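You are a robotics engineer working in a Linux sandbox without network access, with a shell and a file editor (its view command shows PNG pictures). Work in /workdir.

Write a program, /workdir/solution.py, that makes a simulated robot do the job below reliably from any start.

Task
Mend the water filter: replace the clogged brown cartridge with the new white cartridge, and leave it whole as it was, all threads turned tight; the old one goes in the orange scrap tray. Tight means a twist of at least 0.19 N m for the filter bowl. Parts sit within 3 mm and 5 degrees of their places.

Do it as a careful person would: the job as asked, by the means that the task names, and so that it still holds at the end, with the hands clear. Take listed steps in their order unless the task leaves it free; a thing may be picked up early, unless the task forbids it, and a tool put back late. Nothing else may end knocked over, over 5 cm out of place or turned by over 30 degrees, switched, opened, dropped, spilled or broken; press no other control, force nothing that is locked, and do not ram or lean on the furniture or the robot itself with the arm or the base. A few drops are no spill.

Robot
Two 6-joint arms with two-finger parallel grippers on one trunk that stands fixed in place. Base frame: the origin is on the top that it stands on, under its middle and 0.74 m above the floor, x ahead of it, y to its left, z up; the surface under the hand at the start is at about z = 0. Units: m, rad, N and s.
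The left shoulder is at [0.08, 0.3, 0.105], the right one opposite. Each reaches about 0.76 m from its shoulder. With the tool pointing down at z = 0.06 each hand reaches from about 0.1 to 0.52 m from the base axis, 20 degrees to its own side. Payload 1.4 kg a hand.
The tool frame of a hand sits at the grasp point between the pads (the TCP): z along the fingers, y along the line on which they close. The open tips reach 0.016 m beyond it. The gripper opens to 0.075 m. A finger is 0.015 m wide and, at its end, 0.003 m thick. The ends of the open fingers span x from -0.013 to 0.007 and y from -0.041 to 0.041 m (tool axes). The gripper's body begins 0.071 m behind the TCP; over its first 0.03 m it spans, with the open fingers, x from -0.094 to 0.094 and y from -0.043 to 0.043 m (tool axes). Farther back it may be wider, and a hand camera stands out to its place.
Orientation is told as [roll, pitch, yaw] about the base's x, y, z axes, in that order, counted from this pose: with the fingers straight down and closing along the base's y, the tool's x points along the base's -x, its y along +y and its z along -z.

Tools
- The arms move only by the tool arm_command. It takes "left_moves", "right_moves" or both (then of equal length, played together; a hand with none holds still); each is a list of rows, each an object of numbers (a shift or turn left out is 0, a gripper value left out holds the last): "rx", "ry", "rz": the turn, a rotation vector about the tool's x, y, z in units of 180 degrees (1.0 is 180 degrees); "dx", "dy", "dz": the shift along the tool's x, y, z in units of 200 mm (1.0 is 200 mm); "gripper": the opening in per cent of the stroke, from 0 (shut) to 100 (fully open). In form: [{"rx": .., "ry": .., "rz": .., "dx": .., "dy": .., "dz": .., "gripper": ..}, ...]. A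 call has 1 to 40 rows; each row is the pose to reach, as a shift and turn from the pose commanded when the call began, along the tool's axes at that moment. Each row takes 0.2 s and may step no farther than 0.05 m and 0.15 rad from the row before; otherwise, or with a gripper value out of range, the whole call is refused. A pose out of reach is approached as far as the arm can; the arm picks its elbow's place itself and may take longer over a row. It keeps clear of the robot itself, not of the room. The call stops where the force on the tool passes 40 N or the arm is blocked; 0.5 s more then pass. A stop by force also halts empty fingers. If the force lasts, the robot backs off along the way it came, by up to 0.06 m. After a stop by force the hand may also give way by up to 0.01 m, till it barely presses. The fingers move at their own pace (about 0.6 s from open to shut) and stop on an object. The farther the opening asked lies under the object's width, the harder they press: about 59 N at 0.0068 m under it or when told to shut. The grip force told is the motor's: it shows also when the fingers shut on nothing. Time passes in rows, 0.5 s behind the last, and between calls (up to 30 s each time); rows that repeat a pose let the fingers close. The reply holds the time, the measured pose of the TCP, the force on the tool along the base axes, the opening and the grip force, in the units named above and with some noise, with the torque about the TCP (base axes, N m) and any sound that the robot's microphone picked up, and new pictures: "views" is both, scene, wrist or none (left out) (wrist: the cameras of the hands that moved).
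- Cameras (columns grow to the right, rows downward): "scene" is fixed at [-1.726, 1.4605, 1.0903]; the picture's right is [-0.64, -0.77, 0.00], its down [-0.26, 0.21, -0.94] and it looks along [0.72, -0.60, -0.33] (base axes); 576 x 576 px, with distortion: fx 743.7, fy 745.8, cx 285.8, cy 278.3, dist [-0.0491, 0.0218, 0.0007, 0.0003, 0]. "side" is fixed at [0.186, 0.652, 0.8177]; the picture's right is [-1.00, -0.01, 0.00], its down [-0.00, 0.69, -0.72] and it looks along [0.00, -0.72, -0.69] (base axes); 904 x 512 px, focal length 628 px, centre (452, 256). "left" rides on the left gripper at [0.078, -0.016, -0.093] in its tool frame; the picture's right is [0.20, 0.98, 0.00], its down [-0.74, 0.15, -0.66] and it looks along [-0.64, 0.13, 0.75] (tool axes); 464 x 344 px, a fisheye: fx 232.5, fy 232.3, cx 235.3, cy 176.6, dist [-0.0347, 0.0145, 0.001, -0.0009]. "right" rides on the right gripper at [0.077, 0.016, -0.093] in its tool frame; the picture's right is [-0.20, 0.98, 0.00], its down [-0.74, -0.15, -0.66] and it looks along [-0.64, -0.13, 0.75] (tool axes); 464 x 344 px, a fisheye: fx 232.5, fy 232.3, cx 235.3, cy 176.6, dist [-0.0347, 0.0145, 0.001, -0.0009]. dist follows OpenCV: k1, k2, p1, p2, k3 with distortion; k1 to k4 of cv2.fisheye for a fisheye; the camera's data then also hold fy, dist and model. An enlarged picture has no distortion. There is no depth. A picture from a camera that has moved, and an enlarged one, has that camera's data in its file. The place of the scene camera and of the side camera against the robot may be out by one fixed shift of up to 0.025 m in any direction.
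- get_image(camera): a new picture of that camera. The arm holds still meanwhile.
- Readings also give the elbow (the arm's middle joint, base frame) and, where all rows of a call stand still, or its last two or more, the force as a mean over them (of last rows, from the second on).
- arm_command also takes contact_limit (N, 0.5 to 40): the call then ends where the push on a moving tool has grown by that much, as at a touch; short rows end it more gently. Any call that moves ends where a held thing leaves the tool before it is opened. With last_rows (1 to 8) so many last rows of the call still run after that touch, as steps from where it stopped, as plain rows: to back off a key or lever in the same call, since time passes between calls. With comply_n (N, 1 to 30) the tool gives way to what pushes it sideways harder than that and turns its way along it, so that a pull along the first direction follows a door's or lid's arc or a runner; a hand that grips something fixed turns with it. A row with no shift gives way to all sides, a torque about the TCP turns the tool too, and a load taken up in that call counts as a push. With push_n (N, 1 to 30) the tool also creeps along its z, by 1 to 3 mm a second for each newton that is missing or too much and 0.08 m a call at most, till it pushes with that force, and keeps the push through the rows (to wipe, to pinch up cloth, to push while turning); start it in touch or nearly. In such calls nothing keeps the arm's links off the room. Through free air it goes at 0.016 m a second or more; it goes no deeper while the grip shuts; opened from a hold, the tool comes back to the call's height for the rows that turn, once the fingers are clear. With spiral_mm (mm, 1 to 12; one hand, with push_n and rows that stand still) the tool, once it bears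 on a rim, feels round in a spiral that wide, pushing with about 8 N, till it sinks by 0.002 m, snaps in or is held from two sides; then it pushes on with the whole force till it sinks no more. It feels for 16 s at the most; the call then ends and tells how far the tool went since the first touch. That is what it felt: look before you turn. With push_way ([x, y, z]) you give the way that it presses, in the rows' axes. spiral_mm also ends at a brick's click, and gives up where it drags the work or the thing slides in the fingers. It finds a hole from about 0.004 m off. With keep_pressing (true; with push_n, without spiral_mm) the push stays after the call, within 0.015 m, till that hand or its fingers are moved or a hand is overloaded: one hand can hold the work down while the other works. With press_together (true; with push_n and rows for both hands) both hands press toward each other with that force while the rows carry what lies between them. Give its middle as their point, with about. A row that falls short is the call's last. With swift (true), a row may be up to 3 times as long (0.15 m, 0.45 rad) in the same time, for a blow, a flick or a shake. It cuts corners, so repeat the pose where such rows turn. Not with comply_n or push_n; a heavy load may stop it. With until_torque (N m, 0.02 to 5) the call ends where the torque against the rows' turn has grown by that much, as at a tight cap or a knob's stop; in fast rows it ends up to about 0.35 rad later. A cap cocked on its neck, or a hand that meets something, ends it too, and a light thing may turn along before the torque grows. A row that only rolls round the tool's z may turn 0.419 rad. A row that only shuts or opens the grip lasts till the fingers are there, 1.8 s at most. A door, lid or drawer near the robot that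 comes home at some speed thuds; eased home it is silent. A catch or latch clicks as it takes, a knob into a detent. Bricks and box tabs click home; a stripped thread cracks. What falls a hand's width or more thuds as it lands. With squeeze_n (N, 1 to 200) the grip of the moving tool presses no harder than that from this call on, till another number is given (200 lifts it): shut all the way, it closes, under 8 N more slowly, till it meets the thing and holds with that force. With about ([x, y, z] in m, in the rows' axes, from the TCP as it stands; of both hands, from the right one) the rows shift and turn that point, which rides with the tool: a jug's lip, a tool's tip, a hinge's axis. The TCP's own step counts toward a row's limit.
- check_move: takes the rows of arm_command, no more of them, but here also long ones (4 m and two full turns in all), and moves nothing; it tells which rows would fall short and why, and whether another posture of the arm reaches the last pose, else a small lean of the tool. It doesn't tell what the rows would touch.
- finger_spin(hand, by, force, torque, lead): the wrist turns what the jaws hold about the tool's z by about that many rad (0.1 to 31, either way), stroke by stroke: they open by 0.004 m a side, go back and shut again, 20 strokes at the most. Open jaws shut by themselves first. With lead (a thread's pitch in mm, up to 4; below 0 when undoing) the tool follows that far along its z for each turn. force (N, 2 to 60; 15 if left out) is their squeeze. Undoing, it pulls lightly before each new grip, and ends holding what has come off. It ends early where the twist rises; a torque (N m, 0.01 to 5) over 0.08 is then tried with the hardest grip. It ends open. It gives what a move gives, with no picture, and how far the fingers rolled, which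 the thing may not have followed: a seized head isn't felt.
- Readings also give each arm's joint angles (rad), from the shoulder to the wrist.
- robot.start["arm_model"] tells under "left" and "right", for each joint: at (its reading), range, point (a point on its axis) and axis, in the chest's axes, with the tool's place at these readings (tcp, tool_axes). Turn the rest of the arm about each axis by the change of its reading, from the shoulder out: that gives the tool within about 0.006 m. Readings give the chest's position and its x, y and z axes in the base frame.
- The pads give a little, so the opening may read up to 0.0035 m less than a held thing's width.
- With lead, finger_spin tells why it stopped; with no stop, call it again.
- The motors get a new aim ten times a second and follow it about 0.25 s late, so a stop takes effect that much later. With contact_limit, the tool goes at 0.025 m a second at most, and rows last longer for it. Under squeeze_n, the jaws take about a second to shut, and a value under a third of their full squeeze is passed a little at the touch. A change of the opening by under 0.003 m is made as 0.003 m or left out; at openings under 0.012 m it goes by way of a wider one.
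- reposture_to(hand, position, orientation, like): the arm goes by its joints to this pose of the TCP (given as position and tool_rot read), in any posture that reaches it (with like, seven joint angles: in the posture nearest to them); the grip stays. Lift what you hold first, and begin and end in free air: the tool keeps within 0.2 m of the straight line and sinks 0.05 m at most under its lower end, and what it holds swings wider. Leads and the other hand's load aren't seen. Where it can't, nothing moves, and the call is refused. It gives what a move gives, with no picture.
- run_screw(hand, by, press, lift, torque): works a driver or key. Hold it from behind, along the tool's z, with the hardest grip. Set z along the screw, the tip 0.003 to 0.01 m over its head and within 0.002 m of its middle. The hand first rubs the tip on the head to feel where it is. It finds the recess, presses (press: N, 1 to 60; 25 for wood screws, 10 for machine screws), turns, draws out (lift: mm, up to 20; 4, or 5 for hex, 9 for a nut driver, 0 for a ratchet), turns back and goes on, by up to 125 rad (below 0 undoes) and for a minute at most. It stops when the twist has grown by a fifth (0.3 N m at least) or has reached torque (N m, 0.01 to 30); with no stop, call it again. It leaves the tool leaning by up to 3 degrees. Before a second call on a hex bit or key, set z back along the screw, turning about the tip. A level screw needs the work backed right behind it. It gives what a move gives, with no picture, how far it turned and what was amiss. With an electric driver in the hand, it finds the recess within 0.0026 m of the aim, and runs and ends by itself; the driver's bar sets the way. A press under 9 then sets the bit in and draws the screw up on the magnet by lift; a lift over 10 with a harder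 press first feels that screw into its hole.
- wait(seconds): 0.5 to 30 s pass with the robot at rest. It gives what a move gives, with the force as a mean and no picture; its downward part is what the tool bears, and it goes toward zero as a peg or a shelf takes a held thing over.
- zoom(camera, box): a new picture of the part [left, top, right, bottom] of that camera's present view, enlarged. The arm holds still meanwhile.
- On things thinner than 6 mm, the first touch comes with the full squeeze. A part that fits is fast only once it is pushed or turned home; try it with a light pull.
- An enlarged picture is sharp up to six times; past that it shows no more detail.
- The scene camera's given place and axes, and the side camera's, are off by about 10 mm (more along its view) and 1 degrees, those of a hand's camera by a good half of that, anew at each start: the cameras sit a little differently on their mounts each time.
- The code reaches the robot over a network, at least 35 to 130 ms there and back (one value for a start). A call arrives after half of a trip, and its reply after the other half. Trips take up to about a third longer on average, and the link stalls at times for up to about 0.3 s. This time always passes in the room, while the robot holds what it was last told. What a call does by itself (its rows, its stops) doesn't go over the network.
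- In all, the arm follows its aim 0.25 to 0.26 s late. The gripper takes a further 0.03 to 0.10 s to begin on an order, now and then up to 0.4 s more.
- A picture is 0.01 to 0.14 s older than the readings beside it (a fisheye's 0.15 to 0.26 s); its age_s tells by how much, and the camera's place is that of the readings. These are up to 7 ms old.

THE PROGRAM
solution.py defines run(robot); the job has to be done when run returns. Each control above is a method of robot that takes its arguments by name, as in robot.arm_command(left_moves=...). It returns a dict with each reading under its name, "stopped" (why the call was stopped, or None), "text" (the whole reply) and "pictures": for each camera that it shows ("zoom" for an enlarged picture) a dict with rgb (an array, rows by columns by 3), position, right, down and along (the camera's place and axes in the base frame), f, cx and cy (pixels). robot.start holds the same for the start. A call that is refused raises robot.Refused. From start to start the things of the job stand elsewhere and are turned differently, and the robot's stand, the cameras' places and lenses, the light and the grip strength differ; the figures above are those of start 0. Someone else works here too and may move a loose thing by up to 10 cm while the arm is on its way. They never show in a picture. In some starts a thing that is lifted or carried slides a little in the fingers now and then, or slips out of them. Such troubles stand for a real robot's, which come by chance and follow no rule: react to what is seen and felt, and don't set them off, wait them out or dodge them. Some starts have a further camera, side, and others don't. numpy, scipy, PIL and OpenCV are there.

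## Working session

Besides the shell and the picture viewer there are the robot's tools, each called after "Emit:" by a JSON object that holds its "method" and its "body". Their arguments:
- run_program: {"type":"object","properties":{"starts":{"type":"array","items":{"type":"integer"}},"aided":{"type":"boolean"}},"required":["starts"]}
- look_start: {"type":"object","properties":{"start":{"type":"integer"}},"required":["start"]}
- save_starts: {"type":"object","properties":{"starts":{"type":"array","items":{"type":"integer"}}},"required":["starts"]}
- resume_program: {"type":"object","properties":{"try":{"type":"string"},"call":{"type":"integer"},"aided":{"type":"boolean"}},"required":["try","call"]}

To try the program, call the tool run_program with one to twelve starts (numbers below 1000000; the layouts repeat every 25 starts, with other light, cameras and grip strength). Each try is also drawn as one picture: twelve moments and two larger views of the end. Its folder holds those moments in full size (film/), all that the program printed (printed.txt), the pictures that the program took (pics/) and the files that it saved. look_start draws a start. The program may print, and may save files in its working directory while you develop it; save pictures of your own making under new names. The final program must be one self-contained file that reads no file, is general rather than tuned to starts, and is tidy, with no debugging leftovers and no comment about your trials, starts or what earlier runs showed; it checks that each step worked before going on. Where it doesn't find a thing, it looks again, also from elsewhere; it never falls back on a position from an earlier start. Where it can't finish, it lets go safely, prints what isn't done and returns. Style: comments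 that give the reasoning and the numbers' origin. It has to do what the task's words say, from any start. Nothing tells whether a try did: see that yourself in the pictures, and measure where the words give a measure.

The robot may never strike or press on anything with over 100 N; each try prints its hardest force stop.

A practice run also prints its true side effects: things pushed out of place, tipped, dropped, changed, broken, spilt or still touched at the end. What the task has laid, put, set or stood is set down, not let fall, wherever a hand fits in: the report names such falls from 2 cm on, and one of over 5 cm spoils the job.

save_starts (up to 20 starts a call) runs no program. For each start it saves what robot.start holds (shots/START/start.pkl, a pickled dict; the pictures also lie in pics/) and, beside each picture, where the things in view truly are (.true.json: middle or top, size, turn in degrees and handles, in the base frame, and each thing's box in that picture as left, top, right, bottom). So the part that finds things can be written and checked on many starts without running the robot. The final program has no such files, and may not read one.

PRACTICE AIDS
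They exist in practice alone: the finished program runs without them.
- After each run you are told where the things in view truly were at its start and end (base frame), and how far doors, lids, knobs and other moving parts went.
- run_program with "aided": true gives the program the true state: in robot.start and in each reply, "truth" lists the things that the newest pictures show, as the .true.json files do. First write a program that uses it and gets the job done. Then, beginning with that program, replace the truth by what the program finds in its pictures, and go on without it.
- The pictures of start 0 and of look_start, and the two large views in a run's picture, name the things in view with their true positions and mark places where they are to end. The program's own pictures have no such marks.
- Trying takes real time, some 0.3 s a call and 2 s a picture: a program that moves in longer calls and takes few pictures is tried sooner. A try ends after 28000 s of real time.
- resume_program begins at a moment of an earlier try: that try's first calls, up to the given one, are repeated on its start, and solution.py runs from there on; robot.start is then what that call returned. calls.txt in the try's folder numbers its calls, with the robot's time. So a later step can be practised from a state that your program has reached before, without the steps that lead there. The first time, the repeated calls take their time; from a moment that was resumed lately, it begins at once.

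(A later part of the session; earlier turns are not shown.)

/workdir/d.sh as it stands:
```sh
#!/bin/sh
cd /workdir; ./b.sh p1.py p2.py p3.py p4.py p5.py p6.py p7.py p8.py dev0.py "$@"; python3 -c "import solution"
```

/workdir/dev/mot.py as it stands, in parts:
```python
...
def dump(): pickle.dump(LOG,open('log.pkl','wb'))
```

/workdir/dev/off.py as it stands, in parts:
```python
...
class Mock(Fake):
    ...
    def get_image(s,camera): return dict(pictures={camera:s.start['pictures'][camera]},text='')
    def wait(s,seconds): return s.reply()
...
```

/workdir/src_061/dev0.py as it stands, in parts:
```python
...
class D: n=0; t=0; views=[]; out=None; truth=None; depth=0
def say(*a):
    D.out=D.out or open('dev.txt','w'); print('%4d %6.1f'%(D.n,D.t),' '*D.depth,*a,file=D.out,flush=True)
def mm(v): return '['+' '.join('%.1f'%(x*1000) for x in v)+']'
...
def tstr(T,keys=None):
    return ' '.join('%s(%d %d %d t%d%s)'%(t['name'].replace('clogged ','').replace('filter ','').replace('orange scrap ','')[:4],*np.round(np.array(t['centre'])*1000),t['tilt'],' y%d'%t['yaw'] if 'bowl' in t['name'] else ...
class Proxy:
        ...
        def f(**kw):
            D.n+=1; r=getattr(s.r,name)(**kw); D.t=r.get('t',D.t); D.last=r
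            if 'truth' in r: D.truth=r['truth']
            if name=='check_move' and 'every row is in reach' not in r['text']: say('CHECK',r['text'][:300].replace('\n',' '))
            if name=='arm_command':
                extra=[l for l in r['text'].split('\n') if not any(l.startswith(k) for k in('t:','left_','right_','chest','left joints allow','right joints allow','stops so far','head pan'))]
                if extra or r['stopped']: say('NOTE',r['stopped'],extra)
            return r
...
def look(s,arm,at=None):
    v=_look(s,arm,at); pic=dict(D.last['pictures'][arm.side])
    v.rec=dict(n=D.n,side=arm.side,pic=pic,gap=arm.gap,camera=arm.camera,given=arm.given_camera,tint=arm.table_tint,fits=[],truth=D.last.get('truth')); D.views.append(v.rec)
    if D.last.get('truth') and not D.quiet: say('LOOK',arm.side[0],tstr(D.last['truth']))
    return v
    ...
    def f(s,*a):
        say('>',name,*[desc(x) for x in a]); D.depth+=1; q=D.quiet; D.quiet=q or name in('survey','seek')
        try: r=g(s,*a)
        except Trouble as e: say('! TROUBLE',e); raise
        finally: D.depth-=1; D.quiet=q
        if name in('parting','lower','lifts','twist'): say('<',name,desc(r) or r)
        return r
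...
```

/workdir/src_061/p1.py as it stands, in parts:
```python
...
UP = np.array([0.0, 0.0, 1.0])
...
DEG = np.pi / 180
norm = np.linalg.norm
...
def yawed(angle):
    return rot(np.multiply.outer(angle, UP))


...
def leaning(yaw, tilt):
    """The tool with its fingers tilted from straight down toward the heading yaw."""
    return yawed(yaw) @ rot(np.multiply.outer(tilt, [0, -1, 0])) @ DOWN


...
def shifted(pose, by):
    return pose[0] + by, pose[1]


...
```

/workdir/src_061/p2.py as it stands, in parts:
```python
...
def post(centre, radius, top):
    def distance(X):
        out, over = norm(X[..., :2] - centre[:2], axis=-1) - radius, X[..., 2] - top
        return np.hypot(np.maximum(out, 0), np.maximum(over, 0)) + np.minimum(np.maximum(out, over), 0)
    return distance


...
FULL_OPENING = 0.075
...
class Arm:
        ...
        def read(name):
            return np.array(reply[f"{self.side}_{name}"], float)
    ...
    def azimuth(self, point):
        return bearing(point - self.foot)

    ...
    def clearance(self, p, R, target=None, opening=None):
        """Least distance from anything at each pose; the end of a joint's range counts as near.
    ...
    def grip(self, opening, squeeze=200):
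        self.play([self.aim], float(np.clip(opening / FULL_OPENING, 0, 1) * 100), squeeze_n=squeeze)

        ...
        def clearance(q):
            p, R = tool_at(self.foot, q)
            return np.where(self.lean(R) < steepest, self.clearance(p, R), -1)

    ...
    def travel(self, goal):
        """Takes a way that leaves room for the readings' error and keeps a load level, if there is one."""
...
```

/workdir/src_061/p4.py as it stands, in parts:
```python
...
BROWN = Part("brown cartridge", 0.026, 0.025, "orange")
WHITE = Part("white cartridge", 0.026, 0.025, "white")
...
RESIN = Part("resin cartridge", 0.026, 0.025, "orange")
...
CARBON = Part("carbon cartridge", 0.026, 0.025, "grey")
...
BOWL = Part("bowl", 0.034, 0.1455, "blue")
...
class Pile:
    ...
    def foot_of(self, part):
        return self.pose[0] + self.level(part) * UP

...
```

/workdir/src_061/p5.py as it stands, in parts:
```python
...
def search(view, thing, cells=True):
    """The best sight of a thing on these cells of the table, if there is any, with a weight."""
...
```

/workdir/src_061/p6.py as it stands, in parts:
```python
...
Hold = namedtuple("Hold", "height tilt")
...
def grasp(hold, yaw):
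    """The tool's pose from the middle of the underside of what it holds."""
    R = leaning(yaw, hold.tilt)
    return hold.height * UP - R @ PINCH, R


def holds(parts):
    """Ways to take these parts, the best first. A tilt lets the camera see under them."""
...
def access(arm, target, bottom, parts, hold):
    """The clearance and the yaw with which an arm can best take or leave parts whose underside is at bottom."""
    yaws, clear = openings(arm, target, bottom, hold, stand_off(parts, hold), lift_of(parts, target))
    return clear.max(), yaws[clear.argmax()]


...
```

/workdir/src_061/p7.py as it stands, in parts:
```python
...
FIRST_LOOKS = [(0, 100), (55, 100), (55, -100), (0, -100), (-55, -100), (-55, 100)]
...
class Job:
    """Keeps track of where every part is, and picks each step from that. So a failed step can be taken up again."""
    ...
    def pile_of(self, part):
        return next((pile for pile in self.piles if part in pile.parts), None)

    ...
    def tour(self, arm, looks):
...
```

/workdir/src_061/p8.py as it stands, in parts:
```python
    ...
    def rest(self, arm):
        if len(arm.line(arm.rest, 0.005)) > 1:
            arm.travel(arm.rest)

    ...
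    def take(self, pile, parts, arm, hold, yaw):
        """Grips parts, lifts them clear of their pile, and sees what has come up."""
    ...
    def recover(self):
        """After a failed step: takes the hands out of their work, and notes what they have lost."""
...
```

```bash
cd /workdir; sed -n 793,975p runs/062_start347/dev.txt | sed -E 's/brow\([^)]*\) //; s/ t0//g; s/aim-p \[[^]]*\] \[[^]]*\]//; s/ T \[[^]]*\]//; s/moved.*<-/<-/' | cut -c1-200
```

```text
 543  626.9  > stack right filter 1.5297
 545  635.8   . r n33  p [169.0 215.6 141.3]  F [-2.2 -7.1 -3.2] gap 53.7 Y-162/73
 546  635.8   LOOK r tray(177 -110 14) whit(166 230 58) bowl(362 -169 73 y-162) mesh(166 229 76) resi(170 221 123 t7) mesh(171 222 140 t7) carb(170 224 158 t7) top (170 227 176 t7)
 546  635.8   fit 0.77 L0.30 at [166.4 218.0 116.3] <- fit
 546  635.8   fit 0.81 L0.31 at [166.5 216.8 115.7] <- fit
 546  635.8   fit 0.80 L0.85 at [155.3 231.7 9.3] <- fit_widely
 546  635.8   > centre right filter  0.1220  0.0030
 547  637.2    . r n3  p [168.0 221.7 153.3]  F [ 0.1  3.7 -1.3] gap 53.7 Y-162/73
 548  637.2    LOOK r tray(177 -110 14) whit(166 230 58) bowl(362 -169 73 y-162) mesh(166 229 76) resi(166 228 134 t3) mesh(167 229 151 t3) carb(167 229 169 t3) top (167 231 187 t3)
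 548  637.2    fit 0.82 L0.31 at [164.7 225.2 128.5] <- fit
 548  637.2    fit 0.81 L0.30 at [164.7 224.9 128.3] <- fit
 548  637.2    fit 0.81 L0.69 at [156.1 231.5 10.1] <- follow
 548  637.2   > centre right filter  0.0980  0.0020
 549  638.9    . r n4  p [164.8 223.8 131.4]  F [1.3 5.7 0.5] gap 53.7 Y-162/73
 550  638.9    LOOK r tray(177 -110 14) whit(166 230 58) bowl(362 -169 73 y-162) mesh(166 229 76) resi(164 230 112 t2) mesh(165 230 129 t1) carb(165 230 147 t1) top (165 231 165 t1)
 550  638.9    fit 0.81 L0.30 at [160.7 227.7 106.6] <- fit
 550  638.9    fit 0.82 L0.31 at [160.7 227.5 106.5] <- fit
 550  638.9    fit 0.77 L0.75 at [156.1 231.5 11.6] <- follow
 551  640.1    . r n2  p [167.1 223.4 133.0]  F [ 1.1  4.5 -1. ] gap 53.7 Y-162/73
 552  640.1    LOOK r tray(177 -110 14) whit(166 230 58) bowl(362 -169 73 y-162) mesh(166 229 76) resi(165 230 113 t1) mesh(166 230 131 t1) carb(166 230 148 t1) top (167 231 166 t1)
 552  640.1    fit 0.78 L0.31 at [164.0 227.4 108.2] <- fit
 552  640.1    fit 0.78 L0.31 at [164.0 227.3 108.1] <- fit
 552  640.1    fit 0.76 L0.76 at [158.0 230.2 10.5] <- follow
 552  640.1   > centre right filter  0.0890  0.0010
 553  641.6    . r n3  p [167.9 225.0 126.0]  F [0.7 3.7 0.7] gap 53.7 Y-162/73
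 554  641.6    LOOK r tray(177 -110 14) whit(166 230 58) bowl(362 -169 73 y-162) mesh(166 229 76) resi(167 231 107 t1) mesh(168 231 125 t1) carb(168 231 142 t1) top (168 232 160 t1)
 554  641.6    fit 0.83 L0.30 at [164.9 228.7 101.1] <- fit
 554  641.6    fit 0.83 L0.30 at [164.9 228.7 101.1] <- fit
 554  641.6    fit 0.77 L0.72 at [157.5 230.8 10.3] <- follow
 555  642.8    . r n2  p [166.8 223.9 122.6]  F [-1.1 -2.3 -3.8] gap 53.7 Y-162/73
 556  642.8    LOOK r tray(177 -110 14) whit(166 230 58) bowl(362 -169 73 y-162) mesh(166 229 76) resi(167 230 104 t1) mesh(168 229 121 t1) carb(168 230 139 t1) top (168 231 157 t1)
 556  642.8    fit 0.83 L0.30 at [163.6 227.3 97.6] <- fit
 556  642.8    fit 0.79 L0.30 at [163.6 227.2 97.5] <- fit
 556  642.8    fit 0.81 L0.72 at [156.1 230.5 10.3] <- follow
 557  644.1    . r n2  p [164.9 225.3 124.3]  F [ 1.1  2.8 -0.9] gap 53.7 Y-162/73
 558  644.1    LOOK r tray(177 -110 14) whit(166 230 58) bowl(362 -169 73 y-162) mesh(166 229 76) resi(166 231 105 t1) mesh(167 231 123 t1) carb(167 231 140 t1) top (167 232 158 t1)
 558  644.1    fit 0.83 L0.30 at [161.9 228.9 99.3] <- fit
 558  644.1    fit 0.82 L0.30 at [161.9 228.9 99.3] <- fit
 558  644.1    fit 0.80 L0.72 at [155.1 230.8 10.4] <- follow
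 558  644.1   > seat right filter  0.0770 
 559  647.2    . r n11  p [163.6 226.1 111.8]  F [ 0.4 -1.   0.2] gap 53.7 Y-162/73
 560  647.2    LOOK r tray(177 -110 14) whit(165 231 58 t1) bowl(362 -169 73 y-162) mesh(165 231 76 t1) resi(165 232 94) mesh(166 231 111) carb(166 231 129) top (166 232 147)
 560  647.2    fit 0.85 L0.30 at [160.5 228.9 86.5] <- fit
 560  647.2    fit 0.81 L0.31 at [160.5 228.0 86.0] <- fit
 560  647.2    fit 0.73 L0.69 at [154.8 229.2 10.0] <- follow
 560  647.2   > withdraw right
 561  648.2    . r n1  p [164.1 226.0 112.0]  F [ 0.3 -3.4 -1.1] gap 53.7 Y-162/73
 562  649.2    . r n1 g100 200 p [163.7 227.1 112.9]  F [0.7 3.3 0.3] gap 74.8 Y-162/73
 563  652.0    . r n11  p [166.4 163.5 173.4]  F [1.4 4.3 1.6] gap 74.8 Y-162/73
 563  652.0   > inspect right resin cartridge
 564  652.0    LOOK r tray(177 -110 14) whit(165 231 58) bowl(362 -169 73 y-162) mesh(165 230 76) resi(166 231 93) mesh(166 230 111) carb(166 231 128) top (166 231 146)
 564  652.0    fit 0.79 L1.33 at [155.8 229.5 9.4] <- fit_widely
 564  652.0    fit 0.79 L0.57 at [161.5 227.6 86.2] <- fit_widely
 565  652.0   LOOK r tray(177 -110 14) whit(165 231 58) bowl(362 -169 73 y-162) mesh(165 230 76) resi(166 231 93) mesh(166 230 111) carb(166 231 128) top (166 231 146)
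 565  652.0   fit 0.79 L1.33 at [156.0 230.0 9.8] <- fit_widely
 565  652.0  > recover
 565  652.0  STEP ['bas+whi+low+res+upp+car+str', 'bow'] [None, None]
 565  652.0  > take bowl bow right h0.058/t52 0.5699
 566  653.4   . r n1 g100 200 p [166.4 163.3 173.3]  F [0.9 4.3 1. ] gap 74.8 Y-162/73
 568  658.8   . r n22  p [303.8 -200.5 108.2]  F [ 0.8 -1.1  1.8] gap 74.8 Y-162/73
 569  658.8   LOOK r tray(177 -110 14) whit(165 231 58) bowl(362 -169 73 y-162) mesh(165 230 76) resi(166 231 93) mesh(166 230 111) carb(166 231 128) top (166 231 146)
 569  658.8   fit 0.81 L0.59 at [360.2 -163.1 -0.0] <- fit_widely
 569  658.8   > close_in right bowl   0.0761
 570  660.0    . r n2  p [308.4 -202.7 111.4]  F [-1.7  0.4 -2.2] gap 74.8 Y-162/73
 571  660.0    LOOK r tray(177 -110 14) whit(165 231 58) bowl(362 -169 73 y-162) mesh(165 230 76) resi(166 231 93) mesh(166 230 111) carb(166 231 128) top (166 231 146)
 571  660.0    fit 0.79 L0.59 at [360.9 -162.6 2.0] <- follow
 572  661.5    . r n4  p [325.6 -191.8 97.9]  F [ 1.  -2.   2.2] gap 74.8 Y-162/73
 573  661.5    LOOK r tray(177 -110 14) whit(165 231 58) bowl(362 -169 73 y-162) mesh(165 230 76) resi(166 231 93) mesh(166 230 111) carb(166 231 128) top (166 231 146)
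 573  661.5    fit 0.83 L0.59 at [360.7 -163.2 0.6] <- follow
 574  663.3    . r n5  p [344.7 -178.7 78.3]  F [-0.3 -1.8  1.5] gap 74.8 Y-162/73
 575  663.3    LOOK r tray(177 -110 14) whit(165 231 58) bowl(362 -169 73 y-162) mesh(165 230 76) resi(166 231 93) mesh(166 230 111) carb(166 231 128) top (166 231 146)
 575  663.3    fit 0.79 L0.59 at [360.7 -163.4 0.6] <- follow
 576  664.6    . r n3  p [355.9 -169.6 65.0]  F [-1.7 -0.9  2. ] gap 74.8 Y-162/73
 577  664.6    LOOK r tray(177 -110 14) whit(165 231 58) bowl(362 -169 73 y-162) mesh(165 230 76) resi(166 231 93) mesh(166 230 111) carb(166 231 128) top (166 231 146)
 577  664.6    fit 0.82 L0.35 at [359.9 -164.4 0.0] <- follow
 578  665.8    . r n2  p [358.0 -170.5 67.6]  F [-2.   0.8 -1.9] gap 74.8 Y-162/73
 579  665.8    LOOK r tray(177 -110 14) whit(165 231 58) bowl(362 -169 73 y-162) mesh(165 230 76) resi(166 231 93) mesh(166 230 111) carb(166 231 128) top (166 231 146)
 579  665.8    fit 0.84 L0.35 at [359.3 -165.8 0.4] <- follow
 580  666.9    . r n2  p [357.7 -172.1 67.1]  F [ 1.6  1.7 -1.1] gap 74.8 Y-162/73
 581  666.9    LOOK r tray(177 -110 14) whit(165 231 58) bowl(362 -169 73 y-162) mesh(165 230 76) resi(166 231 93) mesh(166 230 111) carb(166 231 128) top (166 231 146)
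 581  666.9    fit 0.87 L0.34 at [359.3 -166.3 0.3] <- follow
 582  668.1    . r n2  p [355.5 -171.4 66.1]  F [-1.7 -0.5 -1.6] gap 74.8 Y-162/73
 583  668.1    LOOK r tray(177 -110 14) whit(165 231 58) bowl(362 -169 73 y-162) mesh(165 230 76) resi(166 231 93) mesh(166 230 111) carb(166 231 128) top (166 231 146)
 583  668.1    fit 0.86 L0.37 at [359.0 -165.2 1.2] <- follow
 584  669.4   . r n1 g0 30 p [355.2 -171.7 65.8]  F [2.  0.6 0.3] gap 66.7 Y-162/73
 585  669.4   LOOK r tray(177 -110 14) whit(165 231 58) bowl(362 -169 73 y-162) mesh(165 230 76) resi(166 231 93) mesh(166 230 111) carb(166 231 128) top (166 231 146)
 585  669.4   fit 0.90 L0.26 at [358.5 -165.2 0.4] <- follow
 586  672.8   . r n13  p [353.7 -174.9 107.1]  F [-0.3  1.1 -4.2] gap 66.7 Y-162/113
 587  672.8   LOOK r tray(177 -110 14) whit(165 231 58) mesh(165 230 76) resi(166 231 93) mesh(166 230 111) bowl(360 -171 113 t1 y-162) carb(166 231 128) top (166 231 146)
 587  672.8   > parting  bowl bow  
 587  672.8    fit 0.27 L0.42 at [356.3 -167.1 0.5] <- fit
 587  672.8    fit 0.87 L0.26 at [356.5 -169.1 41.5] <- fit
 587  672.8   < parting bow
 587  672.8  > recover
 587  672.8  STEP ['bas+whi+low+res+upp+car+str'] [None, 'bow']
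 587  672.8  > stack right filter 1.5253
 589  678.3   . r n20  p [170.5 149.6 245.3]  F [-0.9 -4.  -5.1] gap 66.7 Y-107/245
 590  678.3   LOOK r tray(177 -110 14) whit(165 231 58) mesh(165 230 76) resi(166 231 93) mesh(166 230 111) carb(166 231 128) top (166 231 146) bowl(171 161 245 t2 y-107)
 590  678.3   fit 0.74 L0.26 at [164.9 155.7 179.5] <- fit
 590  678.3   fit 0.74 L0.26 at [164.9 155.8 179.4] <- fit
 590  678.3   fit 0.76 L0.53 at [151.3 238.4 4.2] <- fit_widely
 590  678.3   > centre right filter  0.1805  0.0030
 591  681.0    . r n9  p [168.1 224.0 246.8]  F [-1.1 -7.  -5.8] gap 66.7 Y-107/245
 592  681.0    LOOK r tray(177 -110 14) whit(165 231 58) mesh(165 230 76) resi(166 231 93) mesh(166 230 111) carb(166 231 128) top (166 231 146) bowl(168 235 244 t1 y-107)
 592  681.0    fit 0.77 L0.26 at [162.7 230.5 181.3] <- fit
 592  681.0    fit 0.78 L0.26 at [162.7 230.7 181.2] <- fit
 592  681.0    fit 0.84 L0.16 at [150.0 235.0 7.2] <- follow
 592  681.0   > centre right filter  0.1567  0.0020
 593  682.4    . r n3  p [164.3 219.8 223.3]  F [2.  4.3 1.3] gap 66.7 Y-107/220
 594  682.4    LOOK r tray(177 -110 14) whit(165 231 58) mesh(166 230 76) resi(166 229 93) mesh(166 229 111) carb(166 228 128) top (166 229 146) bowl(165 231 220 t1 y-107)
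 594  682.4    fit 0.75 L0.26 at [159.1 227.4 157.8] <- fit
 594  682.4    fit 0.74 L0.26 at [159.1 227.4 157.8] <- fit
 594  682.4    fit 0.63 L0.27 at [151.5 235.4 10.0] <- follow
 595  683.6    . r n2  p [166.7 221.4 229.9]  F [-1.9 -6.3 -4.9] gap 66.7 Y-107/228
 596  683.6    LOOK r tray(177 -110 14) whit(165 231 58) mesh(166 230 76) resi(166 229 93) mesh(166 229 111) carb(166 228 128) top (166 229 146) bowl(164 233 228 t1 y-107)
 596  683.6    fit 0.77 L0.26 at [160.9 228.9 164.3] <- fit
 596  683.6    fit 0.76 L0.26 at [160.9 228.7 164.3] <- fit
 596  683.6    fit 0.75 L0.25 at [152.8 230.2 7.7] <- follow
 597  684.8    . r n2  p [169.2 215.8 226.1]  F [1.1 6.9 2.5] gap 66.7 Y-107/223
 598  684.8    LOOK r tray(177 -110 14) whit(165 230 58) mesh(166 230 76) resi(166 229 93) mesh(166 229 111) carb(166 228 128) top (166 229 146) bowl(167 228 223 y-107)
 598  684.8    fit 0.81 L0.26 at [164.3 224.0 161.1] <- fit
 598  684.8    fit 0.82 L0.26 at [164.3 223.9 161.2] <- fit
 598  684.8    fit 0.76 L0.29 at [154.7 231.3 11.2] <- follow
 599  686.0    . r n2  p [169.5 217.1 229.3]  F [-1.  -4.2 -3.9] gap 66.7 Y-107/227
 600  686.0    LOOK r tray(177 -110 14) whit(165 230 58) mesh(166 230 76) resi(166 229 93) mesh(166 229 111) carb(166 228 128) top (166 229 146) bowl(167 229 227 y-107)
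 600  686.0    fit 0.75 L0.26 at [164.5 225.7 163.9] <- fit
 600  686.0    fit 0.74 L0.26 at [164.5 225.7 163.9] <- fit
 600  686.0    fit 0.79 L0.26 at [154.0 231.3 11.1] <- follow
 600  686.0   > centre right filter  0.1329  0.0020
 601  687.5    . r n3  p [167.2 217.9 208.0]  F [2.2 5.9 1.7] gap 66.7 Y-107/205
 602  687.5    LOOK r tray(177 -110 14) whit(165 229 58) mesh(166 229 76) resi(166 228 93) mesh(166 227 111) carb(166 227 128) top (166 227 146) bowl(167 229 205 y-107)
 602  687.5    fit 0.81 L0.26 at [162.2 226.5 142.9] <- fit
 602  687.5    fit 0.82 L0.26 at [162.3 226.6 142.8] <- fit
 602  687.5    fit 0.74 L0.45 at [152.3 231.7 11.7] <- follow
 602  687.5   > centre right filter  0.1091  0.0020
 603  689.1    . r n4  p [164.5 217.9 186.5]  F [1.8 6.5 0.3] gap 66.7 Y-107/183
 604  689.1    LOOK r tray(177 -110 14) whit(165 229 58) mesh(166 229 76) resi(166 228 93) mesh(166 227 111) carb(166 227 128) top (166 227 146) bowl(166 228 183 t1 y-107)
 604  689.1    fit 0.74 L0.26 at [158.9 227.4 121.5] <- fit
 604  689.1    fit 0.77 L0.26 at [159.0 227.8 121.4] <- fit
 604  689.1    fit 0.69 L0.52 at [152.3 232.2 12.1] <- follow
 604  689.1   > centre right filter  0.0853  0.0020
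 605  690.7    . r n4  p [162.5 219.4 163.6]  F [0.  0.2 0.5] gap 66.7 Y-107/161
 606  690.7    LOOK r tray(177 -110 14) whit(165 229 58) mesh(166 229 76) resi(165 229 93) mesh(166 228 111) carb(166 227 128) top (166 228 146) bowl(164 229 161 t1 y-107)
 606  690.7    fit 0.82 L0.26 at [157.0 229.2 98.2] <- fit
 606  690.7    fit 0.81 L0.26 at [157.0 229.3 98.2] <- fit
 606  690.7    fit 0.70 L0.82 at [152.7 231.0 9.6] <- follow
 607  692.0    . r n2  p [165.0 218.1 159.3]  F [-0.6 -3.5 -1.5] gap 66.7 Y-107/158
 608  692.0    LOOK r tray(177 -110 14) whit(165 229 58) mesh(166 229 76) resi(165 229 93) mesh(166 228 111) carb(166 227 128) top (166 228 146) bowl(164 228 157 t1 y-107)
 608  692.0    fit 0.82 L0.26 at [159.2 227.5 93.8] <- fit
 608  692.0    fit 0.83 L0.26 at [159.2 227.6 93.7] <- fit
 608  692.0    fit 0.76 L0.82 at [155.4 229.8 9.2] <- follow
 609  693.3    . r n2  p [167.2 218.9 160.3]  F [-1.4 -5.4 -3.9] gap 66.7 Y-107/158
 610  693.3    LOOK r tray(177 -110 14) whit(165 229 58) mesh(166 229 76) resi(165 229 93) mesh(166 228 111) carb(166 227 128) top (166 228 146) bowl(167 229 158 t1 y-107)
 610  693.3    fit 0.86 L0.26 at [162.2 228.3 94.6] <- fit
 610  693.3    fit 0.89 L0.26 at [162.1 228.2 94.6] <- fit
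 610  693.3    fit 0.72 L0.83 at [155.0 230.2 10.3] <- follow
 610  693.3   > centre right filter  0.0615  0.0020
 611  695.0    . r n4  p [164.1 218.8 136.4]  F [0.1 0.3 1.4] gap 66.4 Y-104/134
 612  695.0    LOOK r tray(177 -110 14) whit(165 229 58) mesh(166 229 76) resi(165 229 93) mesh(166 228 111) carb(166 227 128) bowl(166 227 135 t1 y-104) top (166 228 146)
 612  695.0    fit 0.84 L0.26 at [158.4 228.1 71.2] <- fit
 612  695.0    fit 0.83 L0.26 at [158.4 228.2 71.2] <- fit
 612  695.0    fit 0.72 L0.96 at [154.3 232.4 10.1] <- follow
 612  695.0   > centre right filter  0.0525  0.0010
 613  696.4    . r n3  p [163.1 219.9 126.2]  F [ 0.7 -0.6 -0.1] gap 66.4 Y-105/124
 614  696.4    LOOK r tray(177 -110 14) whit(165 229 58) mesh(166 229 76) resi(165 229 93) mesh(166 228 111) bowl(165 228 124 t1 y-105) carb(166 227 128) top (166 228 146)
 614  696.4    fit 0.84 L0.26 at [157.2 228.9 60.9] <- fit
 614  696.4    fit 0.84 L0.26 at [157.2 228.9 60.9] <- fit
 614  696.4    fit 0.75 L0.99 at [154.7 232.2 10.0] <- follow
 615  697.7    . r n2  p [163.4 220.4 126.5]  F [-0.5 -0.3 -0.5] gap 66.4 Y-105/124
 616  697.7    LOOK r tray(177 -110 14) whit(165 229 58) mesh(166 229 76) resi(165 229 93) mesh(166 228 111) bowl(165 229 124 t1 y-105) carb(166 227 128) top (166 228 146)
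 616  697.7    fit 0.83 L0.26 at [158.1 229.5 60.7] <- fit
 616  697.7    fit 0.82 L0.26 at [158.1 229.5 60.7] <- fit
 616  697.7    fit 0.70 L0.95 at [155.8 231.3 9.9] <- follow
 617  699.0    . r n2  p [165.2 220.3 126.7]  F [ 0.8  1.4 -1.6] gap 66.4 Y-105/124
 618  699.0    LOOK r tray(177 -110 14) whit(165 229 58) mesh(166 229 76) resi(165 229 93) mesh(166 228 111) bowl(165 229 124 t1 y-105) carb(166 227 128) top (166 228 146)
 618  699.0    fit 0.81 L0.26 at [160.0 229.1 61.1] <- fit
 618  699.0    fit 0.80 L0.26 at [160.0 229.1 61.1] <- fit
 618  699.0    fit 0.69 L0.96 at [157.5 231.1 10.3] <- follow
 619  700.3    . r n2  p [167.0 220.3 127.7]  F [-0.8 -2.2 -2.6] gap 66.4 Y-104/125
 620  700.3    LOOK r tray(177 -110 14) whit(165 229 58) mesh(166 229 76) resi(165 229 93) mesh(166 228 111) bowl(166 229 125 t1 y-104) carb(166 227 128) top (166 228 146)
 620  700.3    fit 0.84 L0.26 at [161.3 229.4 62.1] <- fit
 620  700.3    fit 0.82 L0.26 at [161.3 229.4 62.1] <- fit
 620  700.3    fit 0.76 L1.00 at [156.9 231.3 10.6] <- follow
```

```bash
cd /workdir; cat > dev/q41.py <<'E'
import glob,re
for d in sorted(glob.glob('runs/0[3-9][0-9]_start*')):
    try: L=open(d+'/dev.txt').read().split('\n')
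    except Exception: continue
    for i,l in enumerate(L):
        if 'left the tool' in l and 'NOTE' in l:
            st=[x for x in L[:i] if 'STEP' in x]; act=[x for x in L[:i] if re.search(r'> (take|stack|set_aside|scrap|pull_apart|unscrew|tighten)',x)]
            p=re.search(r'p \[([^]]*)\]',L[i+1])
            nxt=[x for x in L[i:] if 'LOOK' in x]
            odd=set()
            for x in nxt[:3]:
                for m in re.finditer(r'(\w+) ?\((-?\d+) (-?\d+) (-?\d+) t(\d+)',x):
                    if int(m[5])>12 and int(m[4])<60 and not (m[1]=='brow' and int(m[4])==20): odd.add('%s t%s z%s'%(m[1],m[5],m[4]))
            pr=open(d+'/printed.txt').read().strip().split('\n')
            print(d[5:],l.split()[0],act[-1][13:60].strip() if act else '','z',p and p[1].split()[-1],sorted(odd),'|',pr[-1][:50])
E
python3 dev/q41.py | cut -c1-230; cat dev/q32.py; cat dev/v.py | head -40
```

```text
030_start37 395 > take white cartridge whi+low left h0.033/t36 z 94.2 [] | Done: the filter is whole and tight, and the brown
031_start74 695 > stack right filter 1.6655 z 329.3 [] | Not done, since the bowl is nowhere to be seen: th
035_start136 328 > set_aside left z 67.8 [] | Done: the filter is whole and tight, and the brown
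036_start171 354 > set_aside left z 56.9 [] | The filter is whole and tight. The brown cartridge
041_start184 402 > take filter bro+low left h0.033/t10 -0.0672 z 103.7 [] | The filter is whole and tight. The brown cartridge
041_start184 543 > take white cartridge whi+low left h0.033/t10 z 75.5 [] | The filter is whole and tight. The brown cartridge
041_start194 508 > stack left filter -0.0943 z 114.9 [] | The filter is whole and tight. The brown cartridge
050_start238 794 > stack right filter 0.9091 z 187.1 ['carb t88 z26', 'mesh t161 z10', 'resi t161 z27', 'top t88 z27'] | Not done, since the job takes too many steps: the 
051_start238 538  z 140.7 ['mesh t161 z10', 'whit t161 z26'] | Not done, since the white cartridge isn't in sight
052_start250 535 > stack right filter 0.6093 z 136.2 [] | The filter is whole and tight. The brown cartridge
054_start264 637 > stack left filter -1.3356 z 192.2 [] | Not done, since neither hand gets at the bowl: the
055_start278 416 > take filter bro+low left h0.033/t10 -0.1183 z 111.1 [] | The filter is whole and tight. The brown cartridge
059_start281 199 > set_aside left z 144.2 [] | The filter is whole and tight. The brown cartridge
059_start282 330 > set_aside left z 214.2 ['carb t87 z27', 'top t87 z28'] | Not done, since neither hand gets at the carbon ca
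059_start289 603 > pull_apart left z 348.7 ['brow t180 z16'] | The filter is whole and tight. The brown cartridge
059_start292 470 > pull_apart left z 347.7 ['mesh t177 z49', 'mesh t180 z52'] | Not done, since the job takes too many steps: the 
062_start342 406 > take filter bro+low left h0.033/t10 -1.3048 z 119.0 [] | The filter is whole and tight. The brown cartridge
062_start351 481 > take white cartridge whi+low left h0.033/t10 z 89.6 [] | Not done, since the white cartridge is nowhere to 
# crops round a true place in the views of a run:  run from to x y z
exec(open('/workdir/dev/off.py').read()); use('p1','p2','p3','p4','p5')
class A: pass
def mkview(r):
    a=A(); a.given_camera=r['given']; a.camera=r['camera']; a.gap=r['gap']; a.table_tint=r['tint']; a.side=r['side']; return View(a,r['pic'])
if __name__=='__main__':
    V=pickle.load(open(glob.glob('/workdir/runs/'+sys.argv[1]+'*/views.pkl')[0],'rb')); X=np.array(list(map(float,sys.argv[4:7]))); ims=[]
    for r in V:
        if int(sys.argv[2])<=r['n']<=int(sys.argv[3]):
            v=mkview(r)
            if v.shows(X[None])[0]:
                u=np.rint(v.project(X)).astype(int)+70; im=np.pad(v.rgb,((70,70),(70,70),(0,0)))[u[1]-70:u[1]+70,u[0]-70:u[0]+70]; im=up(im,2)
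                cv2.putText(im,'%d%s'%(r['n'],r['side'][0]),(2,14),0,.5,(255,255,0)); ims.append(im)
    sheet(ims[:20],5)
# v.py run n1 n2 ... : overlays of the fits in these pictures
exec(open('/workdir/dev/off.py').read()); use('p1','p2','p3','p4','p5')
def load(run):
    return pickle.load(open(glob.glob(f'/workdir/runs/{run}*/views.pkl')[0],'rb'))
class FA: pass
def mkview(r):
    a=FA(); a.gap=r['gap']; a.camera=r['camera']; a.given_camera=r['given']; a.table_tint=r['tint']; return View(a,r['pic'])
if __name__=='__main__':
    R={r['n']:r for r in load(sys.argv[1])}; ims=[]; k=float(__import__('os').environ.get('K',1.4))
    for n in sys.argv[2:]:
        n,_,w=n.partition(':'); r=R[min(R,key=lambda m:abs(m-int(n)))]; v=mkview(r); im=up(v.rgb,k); F=r['fits']
        if w: F=[F[int(i)] for i in w.split(',') if i!='x']
        for i,f in enumerate(F):
            v.screens=[(Shape(**s),p) for s,p in f[5]]; dots(im,v.outline(Shape(**f[0]),f[2],np.zeros(3),.003)[0],k,[(255,255,0),(255,0,255),(0,255,255),(255,0,0)][i%4],10)
        cv2.putText(im,'%d %s'%(r['n'],' '.join('%.2f'%f[3] for f in F)),(5,20),0,.6,(0,255,0),2); ims.append(im)
    sheet(ims,3 if len(ims)>4 else 2)
```

```bash
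cd /workdir; cat > src/x3.py <<'E'
# DEV: tips every pile onto the table and photographs them
def groups(T):
    L=[t for t in T if 'centre' in t and not any(k in t['name'] for k in('leaflet','tray'))]
    return [np.array(t['centre']) for t in L if any(k in t['name'] for k in('cartridge','bowl')) and -0.01<t['centre'][2]<0.08]
def alltruth(s):
    T={}
    for cam in('scene','left','right'):
        for t in s.robot.get_image(camera=cam).get('truth',[]):
            if 'centre' in t: T[t['name'],tuple(t['centre'])]=t
    return list(T.values())
def tipover(s,arm,rng):
    pile=arm.held; places=s.places*[1,1,0]
    bodies=[b for k,b in s.room.items() if k!='table']+[h.base for h in s.arms]
    space=np.min([s.places[:,2]]+[b(places+0.005*UP) for b in bodies],0)
    P=places[(space>0.09)&(norm(places-arm.foot,axis=1)<0.5)]
    s.rest(arm.other)
    for k in range(4000):
        p=P[rng.integers(len(P))]+rng.uniform(0.05,0.13+k*3e-5)*UP; yaw=arm.azimuth(p)+rng.normal(0,0.7)
        R=leaning(yaw,rng.uniform(-75,100)*DEG)@yawed(rng.normal(0,1.2))
        tip=np.arccos((R@arm.held.pose[1])[2,2])
        if tip<(100 if k<1500 and rng.random()<0.9 else 65)*DEG: continue
        if CARBON in pile.parts and tip>85*DEG: continue
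        if arm.clearance(p,R)>0.02: break
    parts=pile.parts; pile.parts=[x if x is not CARBON else RESIN for x in parts]
    try: arm.travel((p,R))
    finally: pile.parts=parts
    say('TIP %.0f at'%(tip/DEG),mm(p))
    arm.grip(FULL_OPENING); arm.held=None; s.robot.wait(seconds=3)
    for i,c in enumerate(groups(alltruth(s))): s.room['t%d'%i]=post(c,0.035,0.05) if norm(c[:2]-s.filter.pose[0][:2])>0.02 else post(c,0.01,0.01)
    try: s.rest(arm)
    except Trouble as e: say('rest',e)
def work(s):
    rng=np.random.default_rng(int(abs(s.arms[0].pose[0][0])*1e7))
    def attempt(f):
        for k in range(4):
            try:
                s.recover(); return f()
            except Trouble as e: say('again',e); s.astray.clear()
    attempt(s.unscrew)
    for part in(WHITE,BOWL,RESIN,BROWN):
        pile=s.pile_of(part); parts=pile.parts[pile.parts.index(part):]
        def go():
            if not any(a.held for a in s.arms):
                ch=[(access(a,pile,pile.foot_of(part),parts,h),a,h) for a in s.arms for h in holds(parts)]
                (c,yaw),a,h=max(ch,key=lambda c:min(c[0][0],0.015)+0.003*c[2].tilt); s.take(pile,parts,a,h,yaw)
            tipover(s,next(a for a in s.arms if a.held),rng)
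        attempt(go)
    say('FAR'); D.quiet=True
    for a in s.arms: attempt(lambda:(s.rest(a.other),list(s.tour(a,FIRST_LOOKS))))
    T=alltruth(s); say('TRUTH',tstr(T)); n=D.n
    for c in groups(T):
        for tilt in(0,-25):
            hold=Hold(0.11,tilt*DEG); p=c*[1,1,0]
            (cl,yaw),a=max([(access(a,'x',p,[WHITE],hold),a) for a in s.arms],key=lambda c:c[0][0])
            if cl<0.012: continue
            def go():
                s.rest(a.other); a.travel(shifted(grasp(hold,yaw),p)); s.look(a).rec['near']=c
            attempt(go)
    pickle.dump(dict(truth=T,n=n,filter=s.filter.pose,tray=s.tray.pose,leaflet=s.leaflet.pose),open('fallen.pkl','wb'))
    raise SystemExit
Job.work=work
E
./d.sh x3.py
```

```text
(no output)
```

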